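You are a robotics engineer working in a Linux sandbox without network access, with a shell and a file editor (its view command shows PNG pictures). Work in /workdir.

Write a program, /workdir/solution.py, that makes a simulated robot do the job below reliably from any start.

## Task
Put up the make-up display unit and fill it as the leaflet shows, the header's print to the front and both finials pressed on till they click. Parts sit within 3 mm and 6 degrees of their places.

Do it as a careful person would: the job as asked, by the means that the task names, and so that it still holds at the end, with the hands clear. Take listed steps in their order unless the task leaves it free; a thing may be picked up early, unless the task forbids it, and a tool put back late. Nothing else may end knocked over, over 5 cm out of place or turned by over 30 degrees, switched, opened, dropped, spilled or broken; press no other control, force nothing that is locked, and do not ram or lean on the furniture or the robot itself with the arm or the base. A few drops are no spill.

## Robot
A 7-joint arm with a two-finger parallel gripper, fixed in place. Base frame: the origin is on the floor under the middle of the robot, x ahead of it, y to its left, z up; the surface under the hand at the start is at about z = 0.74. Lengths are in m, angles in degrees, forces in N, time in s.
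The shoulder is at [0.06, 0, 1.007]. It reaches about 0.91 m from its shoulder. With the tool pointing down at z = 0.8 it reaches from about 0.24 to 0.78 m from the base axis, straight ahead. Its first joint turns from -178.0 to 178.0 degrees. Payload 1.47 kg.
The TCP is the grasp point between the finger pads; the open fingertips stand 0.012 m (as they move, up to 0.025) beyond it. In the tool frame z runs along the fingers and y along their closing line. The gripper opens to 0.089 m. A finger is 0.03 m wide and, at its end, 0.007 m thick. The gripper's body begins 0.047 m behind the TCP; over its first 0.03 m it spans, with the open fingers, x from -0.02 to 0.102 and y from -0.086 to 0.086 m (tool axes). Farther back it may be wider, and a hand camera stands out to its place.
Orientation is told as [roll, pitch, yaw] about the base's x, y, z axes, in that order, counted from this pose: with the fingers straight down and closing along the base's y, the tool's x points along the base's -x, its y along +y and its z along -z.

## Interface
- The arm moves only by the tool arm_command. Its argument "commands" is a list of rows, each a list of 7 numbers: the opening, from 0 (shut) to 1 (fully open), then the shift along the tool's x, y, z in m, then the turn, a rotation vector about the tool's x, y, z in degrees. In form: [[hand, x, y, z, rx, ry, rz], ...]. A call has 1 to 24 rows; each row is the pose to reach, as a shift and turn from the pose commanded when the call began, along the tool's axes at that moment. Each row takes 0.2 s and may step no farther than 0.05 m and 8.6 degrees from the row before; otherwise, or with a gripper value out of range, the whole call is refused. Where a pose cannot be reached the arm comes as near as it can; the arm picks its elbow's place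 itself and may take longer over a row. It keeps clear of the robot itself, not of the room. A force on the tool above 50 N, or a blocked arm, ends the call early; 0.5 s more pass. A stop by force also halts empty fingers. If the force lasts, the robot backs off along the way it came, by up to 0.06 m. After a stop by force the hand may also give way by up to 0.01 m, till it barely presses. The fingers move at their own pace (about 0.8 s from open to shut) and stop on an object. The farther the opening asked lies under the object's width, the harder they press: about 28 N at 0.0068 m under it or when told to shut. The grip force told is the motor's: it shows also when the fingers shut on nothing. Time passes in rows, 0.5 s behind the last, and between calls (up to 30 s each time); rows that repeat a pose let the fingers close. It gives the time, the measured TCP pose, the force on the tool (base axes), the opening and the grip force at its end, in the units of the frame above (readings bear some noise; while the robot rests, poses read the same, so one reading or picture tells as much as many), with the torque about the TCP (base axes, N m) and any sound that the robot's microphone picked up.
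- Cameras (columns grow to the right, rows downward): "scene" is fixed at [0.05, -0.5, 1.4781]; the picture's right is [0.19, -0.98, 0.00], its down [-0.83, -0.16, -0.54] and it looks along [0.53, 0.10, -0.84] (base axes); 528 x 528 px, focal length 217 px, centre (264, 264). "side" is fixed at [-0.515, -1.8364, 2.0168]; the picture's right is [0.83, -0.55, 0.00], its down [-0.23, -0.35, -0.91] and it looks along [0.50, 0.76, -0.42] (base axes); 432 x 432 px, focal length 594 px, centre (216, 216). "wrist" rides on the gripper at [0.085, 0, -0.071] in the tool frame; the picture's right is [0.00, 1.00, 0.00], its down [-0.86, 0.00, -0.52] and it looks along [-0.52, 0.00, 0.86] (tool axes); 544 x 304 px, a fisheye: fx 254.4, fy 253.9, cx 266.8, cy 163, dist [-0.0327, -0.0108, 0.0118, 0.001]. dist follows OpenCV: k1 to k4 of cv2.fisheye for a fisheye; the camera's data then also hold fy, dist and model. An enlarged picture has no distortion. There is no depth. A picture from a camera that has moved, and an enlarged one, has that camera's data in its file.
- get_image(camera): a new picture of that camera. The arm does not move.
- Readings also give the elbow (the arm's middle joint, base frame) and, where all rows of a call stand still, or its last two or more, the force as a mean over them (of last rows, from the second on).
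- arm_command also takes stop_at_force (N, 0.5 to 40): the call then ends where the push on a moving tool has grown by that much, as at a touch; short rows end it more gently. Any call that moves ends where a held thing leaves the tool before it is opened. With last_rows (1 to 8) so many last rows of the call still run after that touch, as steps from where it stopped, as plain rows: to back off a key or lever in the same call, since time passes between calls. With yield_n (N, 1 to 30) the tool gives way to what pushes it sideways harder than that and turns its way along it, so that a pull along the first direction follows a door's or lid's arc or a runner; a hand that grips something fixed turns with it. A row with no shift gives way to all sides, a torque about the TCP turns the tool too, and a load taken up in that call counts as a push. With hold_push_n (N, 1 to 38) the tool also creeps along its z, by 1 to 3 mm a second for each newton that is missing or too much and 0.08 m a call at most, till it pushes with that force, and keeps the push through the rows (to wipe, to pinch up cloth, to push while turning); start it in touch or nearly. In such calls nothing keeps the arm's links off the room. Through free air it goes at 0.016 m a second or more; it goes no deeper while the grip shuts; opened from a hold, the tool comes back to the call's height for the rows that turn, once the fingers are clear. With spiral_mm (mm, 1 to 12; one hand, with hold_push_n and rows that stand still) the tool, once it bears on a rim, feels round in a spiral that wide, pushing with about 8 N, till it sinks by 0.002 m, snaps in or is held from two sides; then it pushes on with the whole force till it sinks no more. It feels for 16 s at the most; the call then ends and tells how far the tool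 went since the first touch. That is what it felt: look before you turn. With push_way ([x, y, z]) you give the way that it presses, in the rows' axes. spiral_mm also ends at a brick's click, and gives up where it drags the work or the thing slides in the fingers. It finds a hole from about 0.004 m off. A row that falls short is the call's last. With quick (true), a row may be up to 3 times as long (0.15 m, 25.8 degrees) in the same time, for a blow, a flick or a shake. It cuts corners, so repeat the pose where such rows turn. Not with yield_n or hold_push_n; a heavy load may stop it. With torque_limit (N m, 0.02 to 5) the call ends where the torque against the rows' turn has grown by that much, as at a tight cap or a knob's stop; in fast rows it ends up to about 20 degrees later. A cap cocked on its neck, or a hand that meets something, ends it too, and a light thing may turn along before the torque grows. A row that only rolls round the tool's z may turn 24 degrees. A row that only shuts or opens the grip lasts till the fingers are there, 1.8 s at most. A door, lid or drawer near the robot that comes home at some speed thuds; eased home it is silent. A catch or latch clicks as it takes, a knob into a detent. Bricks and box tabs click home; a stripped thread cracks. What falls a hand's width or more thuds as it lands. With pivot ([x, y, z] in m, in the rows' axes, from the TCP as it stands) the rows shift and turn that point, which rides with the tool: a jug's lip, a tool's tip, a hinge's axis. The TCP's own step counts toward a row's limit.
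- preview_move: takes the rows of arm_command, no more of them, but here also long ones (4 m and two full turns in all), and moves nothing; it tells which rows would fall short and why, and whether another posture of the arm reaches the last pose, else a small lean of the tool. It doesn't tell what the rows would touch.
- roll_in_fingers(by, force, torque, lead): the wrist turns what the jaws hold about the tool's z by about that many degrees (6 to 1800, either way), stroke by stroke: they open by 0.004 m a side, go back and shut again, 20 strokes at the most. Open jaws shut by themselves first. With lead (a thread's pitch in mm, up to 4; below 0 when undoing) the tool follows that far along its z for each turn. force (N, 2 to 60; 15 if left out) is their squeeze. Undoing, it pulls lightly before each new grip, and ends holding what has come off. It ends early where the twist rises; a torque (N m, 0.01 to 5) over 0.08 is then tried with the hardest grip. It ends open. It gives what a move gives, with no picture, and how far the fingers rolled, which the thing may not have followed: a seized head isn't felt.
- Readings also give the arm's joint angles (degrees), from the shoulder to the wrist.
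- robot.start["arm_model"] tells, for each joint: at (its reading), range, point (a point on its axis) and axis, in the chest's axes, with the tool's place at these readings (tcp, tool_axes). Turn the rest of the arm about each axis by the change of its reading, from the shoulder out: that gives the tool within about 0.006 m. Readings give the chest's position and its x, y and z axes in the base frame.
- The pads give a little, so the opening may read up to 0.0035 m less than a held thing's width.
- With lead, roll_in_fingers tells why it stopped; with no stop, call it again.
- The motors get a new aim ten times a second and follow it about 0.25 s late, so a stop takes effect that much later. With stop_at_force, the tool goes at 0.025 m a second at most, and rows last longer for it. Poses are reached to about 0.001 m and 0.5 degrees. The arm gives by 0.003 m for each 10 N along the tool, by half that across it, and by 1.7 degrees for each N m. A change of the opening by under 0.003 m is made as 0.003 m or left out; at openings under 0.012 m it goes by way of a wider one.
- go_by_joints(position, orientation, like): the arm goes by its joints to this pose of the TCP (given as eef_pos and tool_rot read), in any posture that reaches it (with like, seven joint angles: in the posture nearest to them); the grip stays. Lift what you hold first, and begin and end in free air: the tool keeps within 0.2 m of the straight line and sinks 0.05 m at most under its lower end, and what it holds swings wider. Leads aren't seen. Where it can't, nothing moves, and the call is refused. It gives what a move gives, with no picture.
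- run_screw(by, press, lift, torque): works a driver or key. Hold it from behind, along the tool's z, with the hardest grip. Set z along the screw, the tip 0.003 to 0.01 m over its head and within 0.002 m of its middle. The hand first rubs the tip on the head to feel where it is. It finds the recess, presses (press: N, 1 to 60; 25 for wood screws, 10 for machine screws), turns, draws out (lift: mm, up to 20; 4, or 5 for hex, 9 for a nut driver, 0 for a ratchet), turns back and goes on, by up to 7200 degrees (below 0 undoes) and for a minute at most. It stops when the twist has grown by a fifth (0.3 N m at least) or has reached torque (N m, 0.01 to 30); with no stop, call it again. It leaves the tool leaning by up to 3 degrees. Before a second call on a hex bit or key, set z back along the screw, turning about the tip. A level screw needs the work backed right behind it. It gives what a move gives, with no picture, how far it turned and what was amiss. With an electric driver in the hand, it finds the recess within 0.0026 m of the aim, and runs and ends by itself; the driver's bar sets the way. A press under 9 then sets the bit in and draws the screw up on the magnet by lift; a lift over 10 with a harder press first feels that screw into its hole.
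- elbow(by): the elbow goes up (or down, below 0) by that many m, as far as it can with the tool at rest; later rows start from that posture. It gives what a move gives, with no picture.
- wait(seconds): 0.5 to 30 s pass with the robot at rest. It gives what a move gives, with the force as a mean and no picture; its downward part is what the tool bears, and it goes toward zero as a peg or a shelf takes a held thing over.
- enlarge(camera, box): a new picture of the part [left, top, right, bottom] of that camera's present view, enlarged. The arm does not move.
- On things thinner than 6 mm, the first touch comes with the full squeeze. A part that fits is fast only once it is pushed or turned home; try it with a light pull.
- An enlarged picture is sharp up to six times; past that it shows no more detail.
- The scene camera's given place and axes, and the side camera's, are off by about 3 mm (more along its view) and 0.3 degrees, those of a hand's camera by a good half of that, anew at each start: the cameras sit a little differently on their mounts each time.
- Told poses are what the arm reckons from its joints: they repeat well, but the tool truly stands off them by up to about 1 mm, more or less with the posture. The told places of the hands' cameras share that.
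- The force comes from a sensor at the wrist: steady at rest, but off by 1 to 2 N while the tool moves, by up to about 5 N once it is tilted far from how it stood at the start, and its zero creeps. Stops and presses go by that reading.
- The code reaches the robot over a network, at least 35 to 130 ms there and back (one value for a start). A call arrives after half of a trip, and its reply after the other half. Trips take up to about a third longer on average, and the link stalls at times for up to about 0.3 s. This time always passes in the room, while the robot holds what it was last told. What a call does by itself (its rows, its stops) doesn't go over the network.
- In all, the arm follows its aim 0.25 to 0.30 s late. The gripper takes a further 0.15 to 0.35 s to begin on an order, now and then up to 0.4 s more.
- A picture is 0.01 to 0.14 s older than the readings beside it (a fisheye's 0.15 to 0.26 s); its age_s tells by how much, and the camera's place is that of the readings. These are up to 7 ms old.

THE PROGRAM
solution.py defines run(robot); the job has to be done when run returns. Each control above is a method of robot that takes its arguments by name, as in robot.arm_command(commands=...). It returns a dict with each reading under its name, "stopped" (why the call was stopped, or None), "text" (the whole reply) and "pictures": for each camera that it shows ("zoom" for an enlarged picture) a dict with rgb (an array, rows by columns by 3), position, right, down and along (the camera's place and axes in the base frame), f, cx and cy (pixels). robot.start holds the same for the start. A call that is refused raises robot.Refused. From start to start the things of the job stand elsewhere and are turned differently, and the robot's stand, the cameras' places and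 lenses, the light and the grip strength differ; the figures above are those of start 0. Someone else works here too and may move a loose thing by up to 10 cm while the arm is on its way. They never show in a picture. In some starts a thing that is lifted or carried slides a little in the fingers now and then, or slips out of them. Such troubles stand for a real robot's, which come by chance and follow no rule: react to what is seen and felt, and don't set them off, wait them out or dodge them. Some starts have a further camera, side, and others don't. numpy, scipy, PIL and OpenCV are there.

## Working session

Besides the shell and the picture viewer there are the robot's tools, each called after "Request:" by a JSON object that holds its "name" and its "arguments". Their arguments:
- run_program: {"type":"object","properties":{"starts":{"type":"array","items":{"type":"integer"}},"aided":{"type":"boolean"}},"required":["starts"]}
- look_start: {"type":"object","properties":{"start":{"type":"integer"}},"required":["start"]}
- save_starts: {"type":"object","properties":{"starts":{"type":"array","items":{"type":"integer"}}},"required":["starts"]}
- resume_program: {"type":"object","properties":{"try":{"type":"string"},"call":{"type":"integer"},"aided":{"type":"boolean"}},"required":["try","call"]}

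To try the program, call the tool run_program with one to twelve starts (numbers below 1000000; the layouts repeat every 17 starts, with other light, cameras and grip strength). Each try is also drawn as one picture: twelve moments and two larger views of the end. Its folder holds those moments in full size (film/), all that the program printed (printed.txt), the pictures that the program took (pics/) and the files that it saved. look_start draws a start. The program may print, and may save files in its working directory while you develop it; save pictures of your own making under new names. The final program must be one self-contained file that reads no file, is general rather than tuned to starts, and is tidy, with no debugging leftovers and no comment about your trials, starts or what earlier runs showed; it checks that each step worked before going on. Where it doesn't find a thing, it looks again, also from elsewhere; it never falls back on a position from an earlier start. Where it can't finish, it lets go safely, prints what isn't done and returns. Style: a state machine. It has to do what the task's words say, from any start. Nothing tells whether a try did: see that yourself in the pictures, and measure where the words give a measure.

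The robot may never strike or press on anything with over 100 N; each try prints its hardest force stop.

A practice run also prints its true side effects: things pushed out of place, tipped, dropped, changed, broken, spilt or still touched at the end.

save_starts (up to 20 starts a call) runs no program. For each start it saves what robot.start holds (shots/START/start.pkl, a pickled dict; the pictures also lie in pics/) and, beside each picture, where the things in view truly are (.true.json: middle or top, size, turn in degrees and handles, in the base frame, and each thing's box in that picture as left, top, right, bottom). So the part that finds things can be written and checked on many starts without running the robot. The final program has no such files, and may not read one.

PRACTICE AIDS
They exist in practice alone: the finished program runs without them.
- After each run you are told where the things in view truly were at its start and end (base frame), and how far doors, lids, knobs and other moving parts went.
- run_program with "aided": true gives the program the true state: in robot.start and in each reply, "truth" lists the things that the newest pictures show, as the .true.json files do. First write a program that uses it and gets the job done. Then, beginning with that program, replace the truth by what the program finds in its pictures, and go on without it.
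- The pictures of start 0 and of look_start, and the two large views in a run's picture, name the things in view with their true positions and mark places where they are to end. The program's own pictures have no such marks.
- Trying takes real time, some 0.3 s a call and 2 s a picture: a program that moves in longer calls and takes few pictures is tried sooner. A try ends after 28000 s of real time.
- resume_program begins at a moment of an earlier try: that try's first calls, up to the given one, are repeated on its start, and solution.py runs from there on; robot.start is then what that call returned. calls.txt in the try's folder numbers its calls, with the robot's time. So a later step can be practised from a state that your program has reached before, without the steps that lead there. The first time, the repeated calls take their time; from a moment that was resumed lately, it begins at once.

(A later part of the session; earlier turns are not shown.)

Request:
{"name": "run_program", "arguments": {"starts": [680000,680001,680002,680003,680004,680005]}}

```text
start 680000: the program ran to its end; ended at 648 s after 470 calls; force stops 0; side effects: none; picture: runs/065_start680000/film.png
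truly, at the start (base frame, m): tester unit base middle [0.548, -0.119, 0.763], turned -90.0 degrees; lipstick rail middle [0.617, 0.318, 0.764], turned 66.0 degrees; beige tester lipstick middle [0.444, 0.26, 0.785], turned 124.0 degrees; pink tester lipstick middle [0.585, 0.185, 0.785], turned 177.0 degrees; orange tester lipstick middle [0.518, 0.307, 0.785], turned -139.0 degrees; red tester lipstick middle [0.539, 0.21, 0.785], turned -128.0 degrees; purple tester lipstick middle [0.462, 0.144, 0.785], turned 50.0 degrees; brown tester lipstick middle [0.592, 0.112, 0.785], turned 152.0 degrees; pink shadow pot middle [0.425, -0.375, 0.757], turned 96.0 degrees; gold shadow pot middle [0.483, -0.292, 0.76], turned 172.0 degrees; teal shadow pot middle [0.396, -0.493, 0.752], turned -161.0 degrees; purple shadow pot middle [0.487, -0.38, 0.76], turned -89.0 degrees; light foundation bottle middle [0.613, -0.452, 0.792], turned 150.0 degrees; dark foundation bottle middle [0.54, -0.398, 0.792], turned 50.0 degrees; grooved post middle [0.576, -0.313, 0.818], turned -89.0 degrees; grooved post middle [0.579, -0.513, 0.818], turned -89.0 degrees
truly, at the end (base frame, m): tester unit base middle [0.548, -0.119, 0.763], turned -90.0 degrees; lipstick rail middle [0.544, -0.12, 0.769], turned -90.0 degrees; beige tester lipstick middle [0.545, -0.05, 0.798], turned 90.0 degrees; pink tester lipstick middle [0.544, -0.078, 0.798], turned 89.0 degrees; orange tester lipstick middle [0.544, -0.106, 0.798], turned 90.0 degrees; red tester lipstick middle [0.544, -0.134, 0.798], turned 90.0 degrees; purple tester lipstick middle [0.544, -0.162, 0.798], turned -90.0 degrees; brown tester lipstick middle [0.544, -0.19, 0.798], turned 89.0 degrees; pink shadow pot middle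 [0.484, -0.029, 0.766], turned 100.0 degrees; gold shadow pot middle [0.484, -0.089, 0.766], turned -112.0 degrees; teal shadow pot middle [0.484, -0.149, 0.766], turned 109.0 degrees; purple shadow pot middle [0.483, -0.21, 0.766], turned -41.0 degrees; light foundation bottle middle [0.544, -0.01, 0.797], turned 141.0 degrees; dark foundation bottle middle [0.543, -0.23, 0.797], turned 21.0 degrees; grooved post middle [0.617, -0.015, 0.823], turned -90.0 degrees; grooved post middle [0.615, -0.225, 0.823], turned -90.0 degrees
The display unit is up and filled.

start 680001: the program ran to its end; ended at 735 s after 517 calls; force stops 0; side effects: none; picture: runs/065_start680001/film.png
truly, at the start (base frame, m): tester unit base middle [0.582, -0.07, 0.763], turned -90.0 degrees; lipstick rail middle [0.484, 0.293, 0.764], turned -15.0 degrees; beige tester lipstick middle [0.646, 0.115, 0.785], turned 52.0 degrees; pink tester lipstick middle [0.705, 0.271, 0.785], turned 42.0 degrees; orange tester lipstick middle [0.655, 0.163, 0.785], turned -27.0 degrees; red tester lipstick middle [0.692, 0.221, 0.785], turned 93.0 degrees; purple tester lipstick middle [0.662, 0.351, 0.785], turned 13.0 degrees; brown tester lipstick middle [0.493, 0.183, 0.785], turned -49.0 degrees; pink shadow pot middle [0.523, -0.355, 0.76], turned -166.0 degrees; gold shadow pot middle [0.552, -0.26, 0.76], turned 36.0 degrees; teal shadow pot middle [0.458, -0.468, 0.758], turned 176.0 degrees; purple shadow pot middle [0.64, -0.321, 0.76], turned -88.0 degrees; light foundation bottle middle [0.419, -0.272, 0.754], turned -90.0 degrees; dark foundation bottle middle [0.438, -0.377, 0.784], turned 92.0 degrees; grooved post middle [0.607, -0.26, 0.818], turned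 -90.0 degrees; grooved post middle [0.607, -0.46, 0.818], turned -90.0 degrees
truly, at the end (base frame, m): tester unit base middle [0.582, -0.07, 0.763], turned -90.0 degrees; lipstick rail middle [0.578, -0.071, 0.769], turned -90.0 degrees; beige tester lipstick middle [0.579, 0.0, 0.798], turned -1.0 degrees; pink tester lipstick middle [0.579, -0.029, 0.798], turned -90.0 degrees; orange tester lipstick middle [0.579, -0.057, 0.798], turned 180.0 degrees; red tester lipstick middle [0.579, -0.085, 0.798], turned 90.0 degrees; purple tester lipstick middle [0.578, -0.112, 0.798], turned 90.0 degrees; brown tester lipstick middle [0.579, -0.141, 0.798], turned 179.0 degrees; pink shadow pot middle [0.519, 0.02, 0.766], turned -125.0 degrees; gold shadow pot middle [0.518, -0.04, 0.766], turned 34.0 degrees; teal shadow pot middle [0.518, -0.1, 0.766], turned 175.0 degrees; purple shadow pot middle [0.518, -0.159, 0.766], turned 60.0 degrees; light foundation bottle middle [0.578, 0.04, 0.797], turned 11.0 degrees; dark foundation bottle middle [0.579, -0.18, 0.797], turned 44.0 degrees; grooved post middle [0.65, 0.035, 0.823], turned -90.0 degrees; grooved post middle [0.65, -0.175, 0.823], turned -90.0 degrees
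The display unit is up and filled.

start 680002: the program ran to its end; ended at 725 s after 496 calls; force stops 0; side effects: none; picture: runs/065_start680002/film.png
truly, at the start (base frame, m): tester unit base middle [0.532, -0.12, 0.763], turned -90.0 degrees; lipstick rail middle [0.407, 0.247, 0.763], turned -127.0 degrees; beige tester lipstick middle [0.695, 0.143, 0.749], turned -66.0 degrees; pink tester lipstick middle [0.532, 0.221, 0.785], turned -18.0 degrees; orange tester lipstick middle [0.649, 0.319, 0.785], turned -164.0 degrees; red tester lipstick middle [0.52, 0.303, 0.785], turned -177.0 degrees; purple tester lipstick middle [0.574, 0.287, 0.785], turned 45.0 degrees; brown tester lipstick middle [0.503, 0.269, 0.785], turned -25.0 degrees; pink shadow pot middle [0.387, -0.333, 0.752], turned -24.0 degrees; gold shadow pot middle [0.456, -0.309, 0.76], turned 111.0 degrees; teal shadow pot middle [0.49, -0.52, 0.76], turned -87.0 degrees; purple shadow pot middle [0.483, -0.385, 0.76], turned -87.0 degrees; light foundation bottle middle [0.58, -0.391, 0.792], turned 77.0 degrees; dark foundation bottle middle [0.473, -0.445, 0.792], turned -59.0 degrees; grooved post middle [0.569, -0.314, 0.818], turned -87.0 degrees; grooved post middle [0.579, -0.514, 0.818], turned -87.0 degrees
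truly, at the end (base frame, m): tester unit base middle [0.532, -0.12, 0.763], turned -90.0 degrees; lipstick rail middle [0.529, -0.121, 0.769], turned 90.0 degrees; beige tester lipstick middle [0.529, -0.051, 0.798], turned -89.0 degrees; pink tester lipstick middle [0.529, -0.079, 0.798], turned 0.0 degrees; orange tester lipstick middle [0.529, -0.107, 0.798], turned 180.0 degrees; red tester lipstick middle [0.528, -0.135, 0.798], turned 0.0 degrees; purple tester lipstick middle [0.529, -0.163, 0.798], turned -90.0 degrees; brown tester lipstick middle [0.529, -0.191, 0.798], turned 180.0 degrees; pink shadow pot middle [0.469, -0.03, 0.766], turned 17.0 degrees; gold shadow pot middle [0.469, -0.091, 0.766], turned 129.0 degrees; teal shadow pot middle [0.469, -0.15, 0.766], turned 179.0 degrees; purple shadow pot middle [0.469, -0.21, 0.766], turned 158.0 degrees; light foundation bottle middle [0.528, -0.01, 0.797], turned 37.0 degrees; dark foundation bottle middle [0.529, -0.23, 0.797], turned -100.0 degrees; grooved post middle [0.6, -0.015, 0.823], turned -90.0 degrees; grooved post middle [0.6, -0.225, 0.823], turned -90.0 degrees
The display unit is up and filled.

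start 680003: the program ran to its end; ended at 738 s after 528 calls; force stops 0; side effects: none; picture: runs/065_start680003/film.png
truly, at the start (base frame, m): tester unit base middle [0.669, -0.029, 0.763], turned -90.0 degrees; lipstick rail middle [0.527, 0.272, 0.764], turned -145.0 degrees; beige tester lipstick middle [0.609, 0.402, 0.785], turned 71.0 degrees; pink tester lipstick middle [0.657, 0.328, 0.785], turned -141.0 degrees; orange tester lipstick middle [0.659, 0.17, 0.785], turned 6.0 degrees; red tester lipstick middle [0.458, 0.417, 0.749], turned -99.0 degrees; purple tester lipstick middle [0.686, 0.28, 0.785], turned 82.0 degrees; brown tester lipstick middle [0.696, 0.396, 0.785], turned 62.0 degrees; pink shadow pot middle [0.643, -0.295, 0.76], turned 9.0 degrees; gold shadow pot middle [0.519, -0.202, 0.76], turned 120.0 degrees; teal shadow pot middle [0.508, -0.392, 0.758], turned -90.0 degrees; purple shadow pot middle [0.567, -0.276, 0.76], turned -90.0 degrees; light foundation bottle middle [0.619, -0.353, 0.792], turned -35.0 degrees; dark foundation bottle middle [0.589, -0.223, 0.792], turned 116.0 degrees; grooved post middle [0.657, -0.21, 0.818], turned -90.0 degrees; grooved post middle [0.657, -0.41, 0.818], turned -90.0 degrees
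truly, at the end (base frame, m): tester unit base middle [0.669, -0.029, 0.763], turned -90.0 degrees; lipstick rail middle [0.666, -0.029, 0.769], turned 90.0 degrees; beige tester lipstick middle [0.666, 0.041, 0.798], turned 1.0 degrees; pink tester lipstick middle [0.666, 0.013, 0.798], turned 90.0 degrees; orange tester lipstick middle [0.666, -0.016, 0.798], turned -90.0 degrees; red tester lipstick middle [0.666, -0.044, 0.798], turned -90.0 degrees; purple tester lipstick middle [0.666, -0.072, 0.798], turned 90.0 degrees; brown tester lipstick middle [0.667, -0.1, 0.798], turned 0.0 degrees; pink shadow pot middle [0.605, 0.06, 0.766], turned 70.0 degrees; gold shadow pot middle [0.606, 0.001, 0.766], turned 148.0 degrees; teal shadow pot middle [0.606, -0.06, 0.766], turned -90.0 degrees; purple shadow pot middle [0.606, -0.12, 0.766], turned -61.0 degrees; light foundation bottle middle [0.665, 0.081, 0.797], turned 72.0 degrees; dark foundation bottle middle [0.667, -0.14, 0.797], turned 64.0 degrees; grooved post middle [0.737, 0.077, 0.823], turned -89.0 degrees; grooved post middle [0.738, -0.134, 0.823], turned -90.0 degrees
carry: the arm didn't get where it should (stopped in row 8: the held thing left the tool; the commanded pose is now the measured one)
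The display unit is up and filled.

start 680004: the program ran to its end; ended at 746 s after 537 calls; force stops 0; side effects: none; picture: runs/065_start680004/film.png
truly, at the start (base frame, m): tester unit base middle [0.435, -0.079, 0.763], turned 5.0 degrees; lipstick rail middle [0.371, 0.23, 0.764], turned 135.0 degrees; beige tester lipstick middle [0.512, 0.258, 0.785], turned -129.0 degrees; pink tester lipstick middle [0.557, 0.101, 0.785], turned -33.0 degrees; orange tester lipstick middle [0.512, 0.213, 0.785], turned -37.0 degrees; red tester lipstick middle [0.507, 0.098, 0.785], turned 32.0 degrees; purple tester lipstick middle [0.633, 0.278, 0.751], turned -118.0 degrees; brown tester lipstick middle [0.566, 0.426, 0.749], turned -1.0 degrees; pink shadow pot middle [0.356, -0.435, 0.758], turned 124.0 degrees; gold shadow pot middle [0.432, -0.241, 0.76], turned -44.0 degrees; teal shadow pot middle [0.438, -0.466, 0.76], turned -177.0 degrees; purple shadow pot middle [0.368, -0.342, 0.76], turned 9.0 degrees; light foundation bottle middle [0.421, -0.348, 0.792], turned 91.0 degrees; dark foundation bottle middle [0.546, -0.272, 0.792], turned -3.0 degrees; grooved post middle [0.507, -0.26, 0.818], turned -90.0 degrees; grooved post middle [0.507, -0.46, 0.818], turned -90.0 degrees
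truly, at the end (base frame, m): tester unit base middle [0.435, -0.079, 0.763], turned 5.0 degrees; lipstick rail middle [0.436, -0.083, 0.769], turned -175.0 degrees; beige tester lipstick middle [0.366, -0.088, 0.798], turned -175.0 degrees; pink tester lipstick middle [0.394, -0.086, 0.798], turned 4.0 degrees; orange tester lipstick middle [0.422, -0.084, 0.798], turned -86.0 degrees; red tester lipstick middle [0.45, -0.082, 0.798], turned 5.0 degrees; purple tester lipstick middle [0.478, -0.08, 0.798], turned 94.0 degrees; brown tester lipstick middle [0.506, -0.077, 0.798], turned -176.0 degrees; pink shadow pot middle [0.35, -0.151, 0.766], turned 71.0 degrees; gold shadow pot middle [0.41, -0.145, 0.766], turned -122.0 degrees; teal shadow pot middle [0.47, -0.141, 0.766], turned -48.0 degrees; purple shadow pot middle [0.53, -0.135, 0.766], turned 3.0 degrees; light foundation bottle middle [0.325, -0.092, 0.797], turned 89.0 degrees; dark foundation bottle middle [0.544, -0.073, 0.797], turned 10.0 degrees; grooved post middle [0.325, -0.02, 0.823], turned 4.0 degrees; grooved post middle [0.534, -0.002, 0.823], turned 5.0 degrees
The display unit is up and filled.

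start 680005: the program ran to its end; ended at 774 s after 569 calls; force stops 0; side effects: none; picture: runs/065_start680005/film.png
truly, at the start (base frame, m): tester unit base middle [0.54, -0.069, 0.763], turned -93.0 degrees; lipstick rail middle [0.468, 0.338, 0.764], turned 95.0 degrees; beige tester lipstick middle [0.607, 0.099, 0.785], turned -11.0 degrees; pink tester lipstick middle [0.532, 0.103, 0.785], turned -175.0 degrees; orange tester lipstick middle [0.348, 0.173, 0.749], turned 9.0 degrees; red tester lipstick middle [0.672, 0.347, 0.768], turned -81.0 degrees; purple tester lipstick middle [0.663, 0.257, 0.777], turned 128.0 degrees; brown tester lipstick middle [0.577, 0.134, 0.785], turned -2.0 degrees; pink shadow pot middle [0.39, -0.345, 0.752], turned -155.0 degrees; gold shadow pot middle [0.512, -0.256, 0.76], turned 162.0 degrees; teal shadow pot middle [0.525, -0.394, 0.76], turned 176.0 degrees; purple shadow pot middle [0.509, -0.321, 0.76], turned 180.0 degrees; light foundation bottle middle [0.453, -0.316, 0.792], turned 149.0 degrees; dark foundation bottle middle [0.59, -0.334, 0.792], turned -11.0 degrees; grooved post middle [0.557, -0.26, 0.818], turned -90.0 degrees; grooved post middle [0.557, -0.46, 0.818], turned -90.0 degrees
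truly, at the end (base frame, m): tester unit base middle [0.54, -0.069, 0.763], turned -93.0 degrees; lipstick rail middle [0.536, -0.069, 0.769], turned -93.0 degrees; beige tester lipstick middle [0.54, 0.002, 0.798], turned -2.0 degrees; pink tester lipstick middle [0.539, -0.027, 0.798], turned 178.0 degrees; orange tester lipstick middle [0.538, -0.055, 0.798], turned -3.0 degrees; red tester lipstick middle [0.536, -0.082, 0.798], turned -92.0 degrees; purple tester lipstick middle [0.534, -0.11, 0.798], turned 87.0 degrees; brown tester lipstick middle [0.533, -0.139, 0.798], turned -93.0 degrees; pink shadow pot middle [0.481, 0.024, 0.766], turned -106.0 degrees; gold shadow pot middle [0.477, -0.035, 0.766], turned -58.0 degrees; teal shadow pot middle [0.475, -0.096, 0.766], turned -84.0 degrees; purple shadow pot middle [0.472, -0.155, 0.766], turned -168.0 degrees; light foundation bottle middle [0.541, 0.04, 0.797], turned -96.0 degrees; dark foundation bottle middle [0.53, -0.179, 0.797], turned -58.0 degrees; grooved post middle [0.613, 0.033, 0.823], turned -93.0 degrees; grooved post middle [0.603, -0.177, 0.823], turned -93.0 degrees
The display unit is up and filled.
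```

```bash
cd /workdir && cat dev/ends2.py && python3 dev/ends2.py '065*' && ls runs/065_start680000 runs/065_start680000/film
```

```text
"""ends2.py GLOB: the late view (wide or close) that shows most of the unit, cropped to it"""
import sys,glob,json,os,cv2,numpy as np
ims=[]
for r in sorted(sum((glob.glob('/workdir/runs/'+g) for g in sys.argv[1:]),[])):
    fs=sorted(glob.glob(r+'/pics/*_zoom.json'),key=lambda f:int(os.path.basename(f).split('_')[0]))[-10:]
    pair=[]
    for at in ([0.42,-0.20],[0.55,-0.05]):
        f=min(fs,key=lambda f:np.linalg.norm(np.array(json.load(open(f))['position'][:2])-at))
        pair.append(cv2.resize(cv2.imread(f[:-5]+'.png')[:440,:440],(330,330),interpolation=cv2.INTER_AREA))
    im=np.hstack(pair); cv2.putText(im,os.path.basename(r),(3,325),0,0.55,(0,255,255),2); ims.append(im)
c=2; ims+=[0*ims[0]]*(-len(ims)%c)
cv2.imwrite('/workdir/v/a.png',np.vstack([np.hstack(ims[i:i+c]) for i in range(0,len(ims),c)]))
runs/065_start680000:
calls.txt
film
film.png
pics
printed.txt
solution.py

runs/065_start680000/film:
00_0s.png
01_24s.png
02_50s.png
03_104s.png
04_132s.png
05_169s.png
06_212s.png
07_265s.png
08_334s.png
09_436s.png
10_548s.png
11_648s.png
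```

View /workdir/v/a.png

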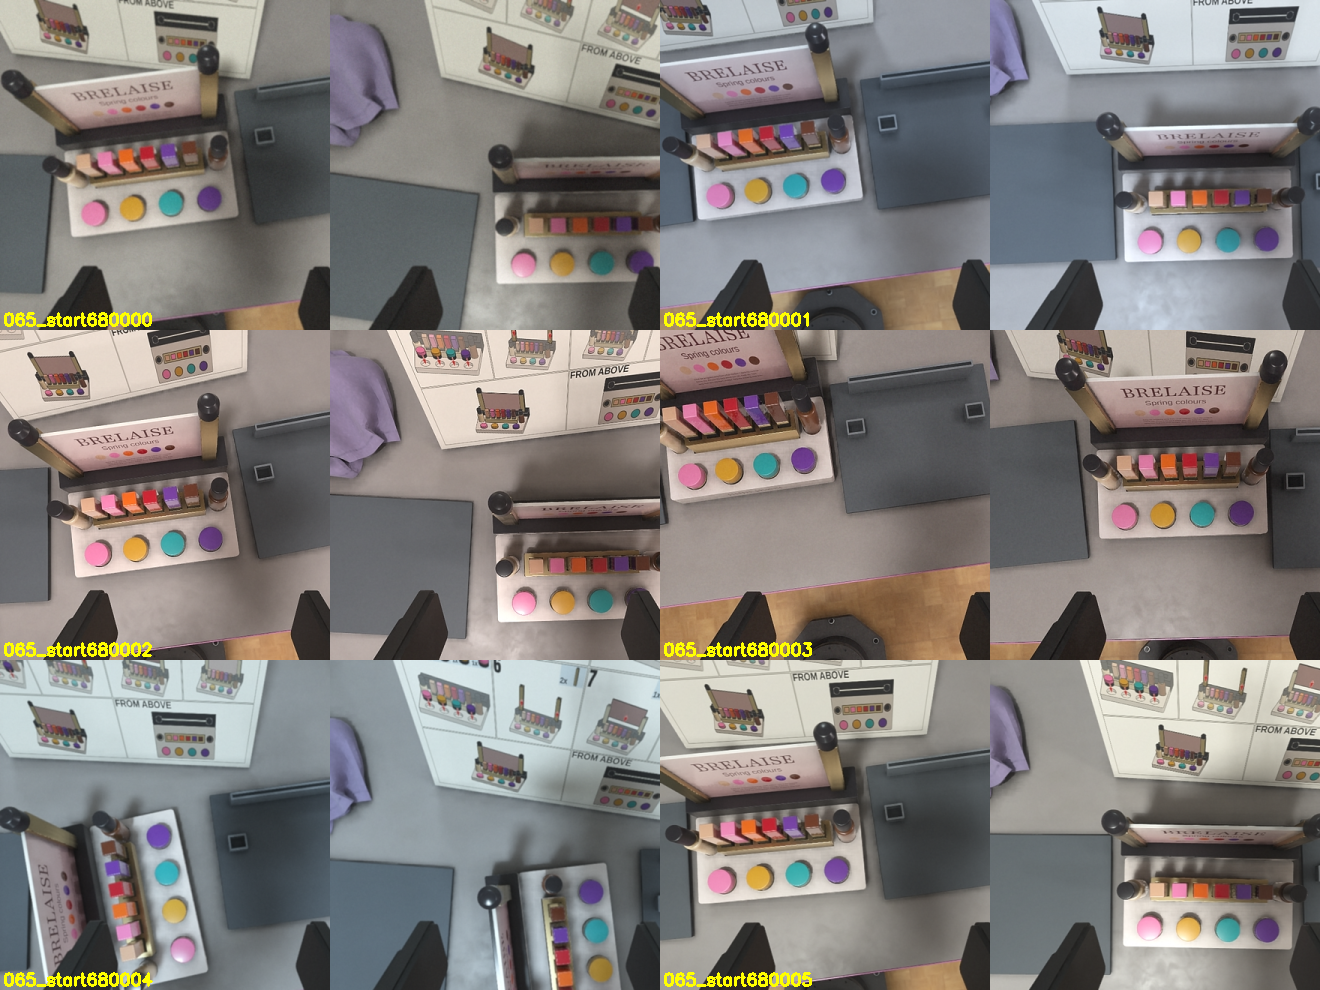

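Request:
{"name": "run_program", "arguments": {"starts": [680006,680007,680008,680009,680010,680011]}}

```text
start 680006: the program ran to its end; ended at 737 s after 497 calls; force stops 0; side effects: none; picture: runs/066_start680006/film.png
truly, at the start (base frame, m): tester unit base middle [0.602, -0.102, 0.763], turned -2.0 degrees; lipstick rail middle [0.492, 0.154, 0.764], turned -8.0 degrees; beige tester lipstick middle [0.57, 0.313, 0.785], turned 162.0 degrees; pink tester lipstick middle [0.693, 0.13, 0.785], turned -121.0 degrees; orange tester lipstick middle [0.71, 0.248, 0.777], turned 149.0 degrees; red tester lipstick middle [0.61, 0.276, 0.785], turned 90.0 degrees; purple tester lipstick middle [0.705, 0.035, 0.749], turned 97.0 degrees; brown tester lipstick middle [0.562, 0.262, 0.785], turned 54.0 degrees; pink shadow pot middle [0.533, -0.457, 0.76], turned -84.0 degrees; gold shadow pot middle [0.5, -0.306, 0.76], turned 95.0 degrees; teal shadow pot middle [0.478, -0.503, 0.758], turned -176.0 degrees; purple shadow pot middle [0.47, -0.436, 0.758], turned 88.0 degrees; light foundation bottle middle [0.64, -0.377, 0.792], turned -117.0 degrees; dark foundation bottle middle [0.574, -0.515, 0.792], turned 77.0 degrees; grooved post middle [0.608, -0.314, 0.818], turned -84.0 degrees; grooved post middle [0.629, -0.513, 0.818], turned -84.0 degrees
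truly, at the end (base frame, m): tester unit base middle [0.602, -0.101, 0.763], turned -2.0 degrees; lipstick rail middle [0.602, -0.105, 0.769], turned -2.0 degrees; beige tester lipstick middle [0.532, -0.103, 0.798], turned 88.0 degrees; pink tester lipstick middle [0.561, -0.104, 0.798], turned -92.0 degrees; orange tester lipstick middle [0.588, -0.104, 0.798], turned -1.0 degrees; red tester lipstick middle [0.617, -0.105, 0.798], turned -1.0 degrees; purple tester lipstick middle [0.645, -0.106, 0.798], turned 88.0 degrees; brown tester lipstick middle [0.672, -0.107, 0.798], turned -1.0 degrees; pink shadow pot middle [0.509, -0.162, 0.766], turned -100.0 degrees; gold shadow pot middle [0.569, -0.164, 0.766], turned 73.0 degrees; teal shadow pot middle [0.63, -0.166, 0.766], turned 117.0 degrees; purple shadow pot middle [0.69, -0.168, 0.766], turned 20.0 degrees; light foundation bottle middle [0.492, -0.102, 0.797], turned -103.0 degrees; dark foundation bottle middle [0.711, -0.109, 0.797], turned 120.0 degrees; grooved post middle [0.499, -0.03, 0.823], turned -2.0 degrees; grooved post middle [0.709, -0.037, 0.823], turned -2.0 degrees
The display unit is up and filled.

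start 680007: the program ran to its end; ended at 782 s after 567 calls; force stops 0; side effects: none; picture: runs/066_start680007/film.png
truly, at the start (base frame, m): tester unit base middle [0.582, 0.03, 0.763], turned -90.0 degrees; lipstick rail middle [0.522, 0.35, 0.764], turned -92.0 degrees; beige tester lipstick middle [0.644, 0.469, 0.777], turned -180.0 degrees; pink tester lipstick middle [0.435, 0.379, 0.749], turned -25.0 degrees; orange tester lipstick middle [0.696, 0.438, 0.785], turned -139.0 degrees; red tester lipstick middle [0.455, 0.292, 0.777], turned -89.0 degrees; purple tester lipstick middle [0.566, 0.217, 0.785], turned -86.0 degrees; brown tester lipstick middle [0.637, 0.376, 0.785], turned 16.0 degrees; pink shadow pot middle [0.479, -0.247, 0.76], turned -176.0 degrees; gold shadow pot middle [0.457, -0.146, 0.758], turned 39.0 degrees; teal shadow pot middle [0.517, -0.362, 0.76], turned -90.0 degrees; purple shadow pot middle [0.608, -0.221, 0.76], turned -110.0 degrees; light foundation bottle middle [0.548, -0.28, 0.792], turned -116.0 degrees; dark foundation bottle middle [0.412, -0.311, 0.754], turned -90.0 degrees; grooved post middle [0.607, -0.16, 0.818], turned -90.0 degrees; grooved post middle [0.607, -0.36, 0.818], turned -90.0 degrees
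truly, at the end (base frame, m): tester unit base middle [0.582, 0.03, 0.763], turned -90.0 degrees; lipstick rail middle [0.577, 0.03, 0.769], turned -90.0 degrees; beige tester lipstick middle [0.577, 0.099, 0.798], turned 180.0 degrees; pink tester lipstick middle [0.577, 0.072, 0.798], turned 179.0 degrees; orange tester lipstick middle [0.578, 0.044, 0.798], turned 180.0 degrees; red tester lipstick middle [0.578, 0.015, 0.798], turned 179.0 degrees; purple tester lipstick middle [0.578, -0.013, 0.798], turned 180.0 degrees; brown tester lipstick middle [0.577, -0.041, 0.798], turned 90.0 degrees; pink shadow pot middle [0.519, 0.12, 0.766], turned -149.0 degrees; gold shadow pot middle [0.517, 0.06, 0.766], turned 175.0 degrees; teal shadow pot middle [0.518, 0.0, 0.766], turned -56.0 degrees; purple shadow pot middle [0.518, -0.061, 0.766], turned -118.0 degrees; light foundation bottle middle [0.579, 0.141, 0.797], turned -12.0 degrees; dark foundation bottle middle [0.578, -0.08, 0.797], turned -160.0 degrees; grooved post middle [0.65, -0.075, 0.823], turned -90.0 degrees; grooved post middle [0.65, 0.135, 0.823], turned -90.0 degrees
grasp: the fingers didn't close on the rail
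The display unit is up and filled.

start 680008: the program ran to its end; ended at 832 s after 584 calls; force stops 0; side effects: none; picture: runs/066_start680008/film.png
truly, at the start (base frame, m): tester unit base middle [0.632, -0.02, 0.763], turned -90.0 degrees; lipstick rail middle [0.551, 0.308, 0.764], turned -94.0 degrees; beige tester lipstick middle [0.798, 0.328, 0.754], turned -101.0 degrees; pink tester lipstick middle [0.465, 0.426, 0.749], turned 152.0 degrees; orange tester lipstick middle [0.464, 0.296, 0.749], turned -95.0 degrees; red tester lipstick middle [0.665, 0.228, 0.785], turned 58.0 degrees; purple tester lipstick middle [0.732, 0.231, 0.785], turned -174.0 degrees; brown tester lipstick middle [0.618, 0.255, 0.785], turned 133.0 degrees; pink shadow pot middle [0.492, -0.33, 0.752], turned -37.0 degrees; gold shadow pot middle [0.567, -0.208, 0.76], turned -90.0 degrees; teal shadow pot middle [0.526, -0.4, 0.76], turned -12.0 degrees; purple shadow pot middle [0.567, -0.276, 0.76], turned -90.0 degrees; light foundation bottle middle [0.593, -0.352, 0.792], turned -98.0 degrees; dark foundation bottle middle [0.658, -0.306, 0.792], turned 105.0 degrees; grooved post middle [0.657, -0.21, 0.818], turned -90.0 degrees; grooved post middle [0.657, -0.41, 0.818], turned -90.0 degrees
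truly, at the end (base frame, m): tester unit base middle [0.632, -0.02, 0.763], turned -90.0 degrees; lipstick rail middle [0.629, -0.021, 0.769], turned 90.0 degrees; beige tester lipstick middle [0.628, 0.049, 0.798], turned -180.0 degrees; pink tester lipstick middle [0.629, 0.022, 0.798], turned 90.0 degrees; orange tester lipstick middle [0.629, -0.007, 0.798], turned -90.0 degrees; red tester lipstick middle [0.629, -0.035, 0.798], turned -1.0 degrees; purple tester lipstick middle [0.629, -0.062, 0.798], turned -90.0 degrees; brown tester lipstick middle [0.629, -0.09, 0.798], turned 0.0 degrees; pink shadow pot middle [0.568, 0.07, 0.766], turned 6.0 degrees; gold shadow pot middle [0.569, 0.01, 0.766], turned -54.0 degrees; teal shadow pot middle [0.568, -0.051, 0.766], turned 29.0 degrees; purple shadow pot middle [0.569, -0.11, 0.766], turned -63.0 degrees; light foundation bottle middle [0.629, 0.09, 0.797], turned 7.0 degrees; dark foundation bottle middle [0.628, -0.13, 0.797], turned 61.0 degrees; grooved post middle [0.7, 0.085, 0.823], turned -90.0 degrees; grooved post middle [0.7, -0.125, 0.823], turned -90.0 degrees
carry: the arm didn't get where it should (stopped in row 4: the held thing left the tool; the commanded pose is now the measured one)
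The display unit is up and filled.

start 680009: the program ran to its end; ended at 735 s after 522 calls; force stops 0; side effects: none; picture: runs/066_start680009/film.png
truly, at the start (base frame, m): tester unit base middle [0.532, 0.03, 0.763], turned -90.0 degrees; lipstick rail middle [0.379, 0.296, 0.756], turned 86.0 degrees; beige tester lipstick middle [0.529, 0.378, 0.785], turned -43.0 degrees; pink tester lipstick middle [0.587, 0.322, 0.785], turned 141.0 degrees; orange tester lipstick middle [0.594, 0.507, 0.749], turned -5.0 degrees; red tester lipstick middle [0.583, 0.221, 0.785], turned -148.0 degrees; purple tester lipstick middle [0.576, 0.38, 0.785], turned 112.0 degrees; brown tester lipstick middle [0.661, 0.319, 0.777], turned 102.0 degrees; pink shadow pot middle [0.409, -0.347, 0.757], turned -161.0 degrees; gold shadow pot middle [0.463, -0.167, 0.76], turned -87.0 degrees; teal shadow pot middle [0.589, -0.241, 0.76], turned 147.0 degrees; purple shadow pot middle [0.493, -0.218, 0.76], turned -93.0 degrees; light foundation bottle middle [0.554, -0.311, 0.792], turned 103.0 degrees; dark foundation bottle middle [0.478, -0.312, 0.792], turned -162.0 degrees; grooved post middle [0.553, -0.165, 0.818], turned -87.0 degrees; grooved post middle [0.563, -0.364, 0.818], turned -87.0 degrees
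truly, at the end (base frame, m): tester unit base middle [0.532, 0.03, 0.763], turned -90.0 degrees; lipstick rail middle [0.529, 0.031, 0.769], turned 90.0 degrees; beige tester lipstick middle [0.529, 0.101, 0.798], turned -90.0 degrees; pink tester lipstick middle [0.529, 0.073, 0.798], turned 0.0 degrees; orange tester lipstick middle [0.529, 0.045, 0.798], turned -180.0 degrees; red tester lipstick middle [0.529, 0.016, 0.798], turned 179.0 degrees; purple tester lipstick middle [0.529, -0.012, 0.798], turned 0.0 degrees; brown tester lipstick middle [0.529, -0.039, 0.798], turned -179.0 degrees; pink shadow pot middle [0.469, 0.12, 0.766], turned -167.0 degrees; gold shadow pot middle [0.468, 0.06, 0.766], turned -34.0 degrees; teal shadow pot middle [0.469, 0.0, 0.766], turned -60.0 degrees; purple shadow pot middle [0.469, -0.06, 0.766], turned 16.0 degrees; light foundation bottle middle [0.528, 0.141, 0.797], turned -115.0 degrees; dark foundation bottle middle [0.529, -0.08, 0.797], turned 155.0 degrees; grooved post middle [0.6, 0.135, 0.823], turned -90.0 degrees; grooved post middle [0.6, -0.075, 0.823], turned -90.0 degrees
The display unit is up and filled.

start 680010: the program ran to its end; ended at 653 s after 472 calls; force stops 0; side effects: none; picture: runs/066_start680010/film.png
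truly, at the start (base frame, m): tester unit base middle [0.578, -0.018, 0.763], turned -91.0 degrees; lipstick rail middle [0.476, 0.389, 0.764], turned 70.0 degrees; beige tester lipstick middle [0.477, 0.198, 0.785], turned -158.0 degrees; pink tester lipstick middle [0.647, 0.226, 0.785], turned 10.0 degrees; orange tester lipstick middle [0.562, 0.302, 0.785], turned 144.0 degrees; red tester lipstick middle [0.616, 0.368, 0.785], turned 119.0 degrees; purple tester lipstick middle [0.637, 0.161, 0.785], turned 51.0 degrees; brown tester lipstick middle [0.578, 0.442, 0.777], turned 115.0 degrees; pink shadow pot middle [0.571, -0.371, 0.76], turned 87.0 degrees; gold shadow pot middle [0.533, -0.199, 0.76], turned -12.0 degrees; teal shadow pot middle [0.5, -0.405, 0.76], turned -113.0 degrees; purple shadow pot middle [0.442, -0.329, 0.752], turned 106.0 degrees; light foundation bottle middle [0.664, -0.342, 0.792], turned 60.0 degrees; dark foundation bottle middle [0.607, -0.285, 0.792], turned -12.0 degrees; grooved post middle [0.636, -0.218, 0.818], turned -94.0 degrees; grooved post middle [0.624, -0.418, 0.818], turned -94.0 degrees
truly, at the end (base frame, m): tester unit base middle [0.578, -0.018, 0.763], turned -91.0 degrees; lipstick rail middle [0.575, -0.018, 0.769], turned -91.0 degrees; beige tester lipstick middle [0.575, 0.053, 0.798], turned 179.0 degrees; pink tester lipstick middle [0.576, 0.025, 0.798], turned -91.0 degrees; orange tester lipstick middle [0.575, -0.004, 0.798], turned -1.0 degrees; red tester lipstick middle [0.574, -0.032, 0.798], turned -91.0 degrees; purple tester lipstick middle [0.574, -0.06, 0.798], turned -91.0 degrees; brown tester lipstick middle [0.574, -0.087, 0.798], turned 89.0 degrees; pink shadow pot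 middle [0.515, 0.073, 0.766], turned 87.0 degrees; gold shadow pot middle [0.515, 0.013, 0.766], turned 43.0 degrees; teal shadow pot middle [0.514, -0.047, 0.766], turned -78.0 degrees; purple shadow pot middle [0.512, -0.106, 0.766], turned 149.0 degrees; light foundation bottle middle [0.575, 0.092, 0.797], turned -167.0 degrees; dark foundation bottle middle [0.572, -0.128, 0.797], turned -14.0 degrees; grooved post middle [0.648, 0.086, 0.823], turned -92.0 degrees; grooved post middle [0.644, -0.125, 0.823], turned -91.0 degrees
The display unit is up and filled.

start 680011: the program ran to its end; ended at 790 s after 534 calls; force stops 0; side effects: none; picture: runs/066_start680011/film.png
truly, at the start (base frame, m): tester unit base middle [0.489, -0.071, 0.763], turned -88.0 degrees; lipstick rail middle [0.378, 0.278, 0.764], turned -96.0 degrees; beige tester lipstick middle [0.431, 0.185, 0.785], turned 70.0 degrees; pink tester lipstick middle [0.61, 0.369, 0.777], turned 99.0 degrees; orange tester lipstick middle [0.551, 0.226, 0.785], turned 91.0 degrees; red tester lipstick middle [0.469, 0.41, 0.749], turned 74.0 degrees; purple tester lipstick middle [0.653, 0.208, 0.749], turned -74.0 degrees; brown tester lipstick middle [0.596, 0.262, 0.785], turned -62.0 degrees; pink shadow pot middle [0.384, -0.454, 0.76], turned 75.0 degrees; gold shadow pot middle [0.418, -0.242, 0.76], turned -179.0 degrees; teal shadow pot middle [0.336, -0.375, 0.752], turned 53.0 degrees; purple shadow pot middle [0.485, -0.397, 0.76], turned -2.0 degrees; light foundation bottle middle [0.314, -0.293, 0.754], turned -90.0 degrees; dark foundation bottle middle [0.478, -0.318, 0.792], turned -74.0 degrees; grooved post middle [0.507, -0.26, 0.818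], turned -90.0 degrees; grooved post middle [0.507, -0.46, 0.818], turned -90.0 degrees
truly, at the end (base frame, m): tester unit base middle [0.489, -0.071, 0.763], turned -88.0 degrees; lipstick rail middle [0.485, -0.072, 0.769], turned 92.0 degrees; beige tester lipstick middle [0.483, -0.002, 0.798], turned 2.0 degrees; pink tester lipstick middle [0.484, -0.03, 0.798], turned -87.0 degrees; orange tester lipstick middle [0.485, -0.058, 0.798], turned -88.0 degrees; red tester lipstick middle [0.486, -0.086, 0.798], turned 3.0 degrees; purple tester lipstick middle [0.487, -0.114, 0.798], turned 92.0 degrees; brown tester lipstick middle [0.488, -0.142, 0.798], turned -88.0 degrees; pink shadow pot middle [0.422, 0.017, 0.766], turned 126.0 degrees; gold shadow pot middle [0.425, -0.044, 0.766], turned -122.0 degrees; teal shadow pot middle [0.427, -0.104, 0.766], turned -47.0 degrees; purple shadow pot middle [0.429, -0.163, 0.766], turned 50.0 degrees; light foundation bottle middle [0.482, 0.038, 0.797], turned 35.0 degrees; dark foundation bottle middle [0.49, -0.181, 0.797], turned -80.0 degrees; grooved post middle [0.553, 0.037, 0.823], turned -88.0 degrees; grooved post middle [0.561, -0.173, 0.823], turned -87.0 degrees
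The display unit is up and filled.
```

```bash
cd /workdir && python3 dev/ends2.py '066*'
```

```text
(no output)
```

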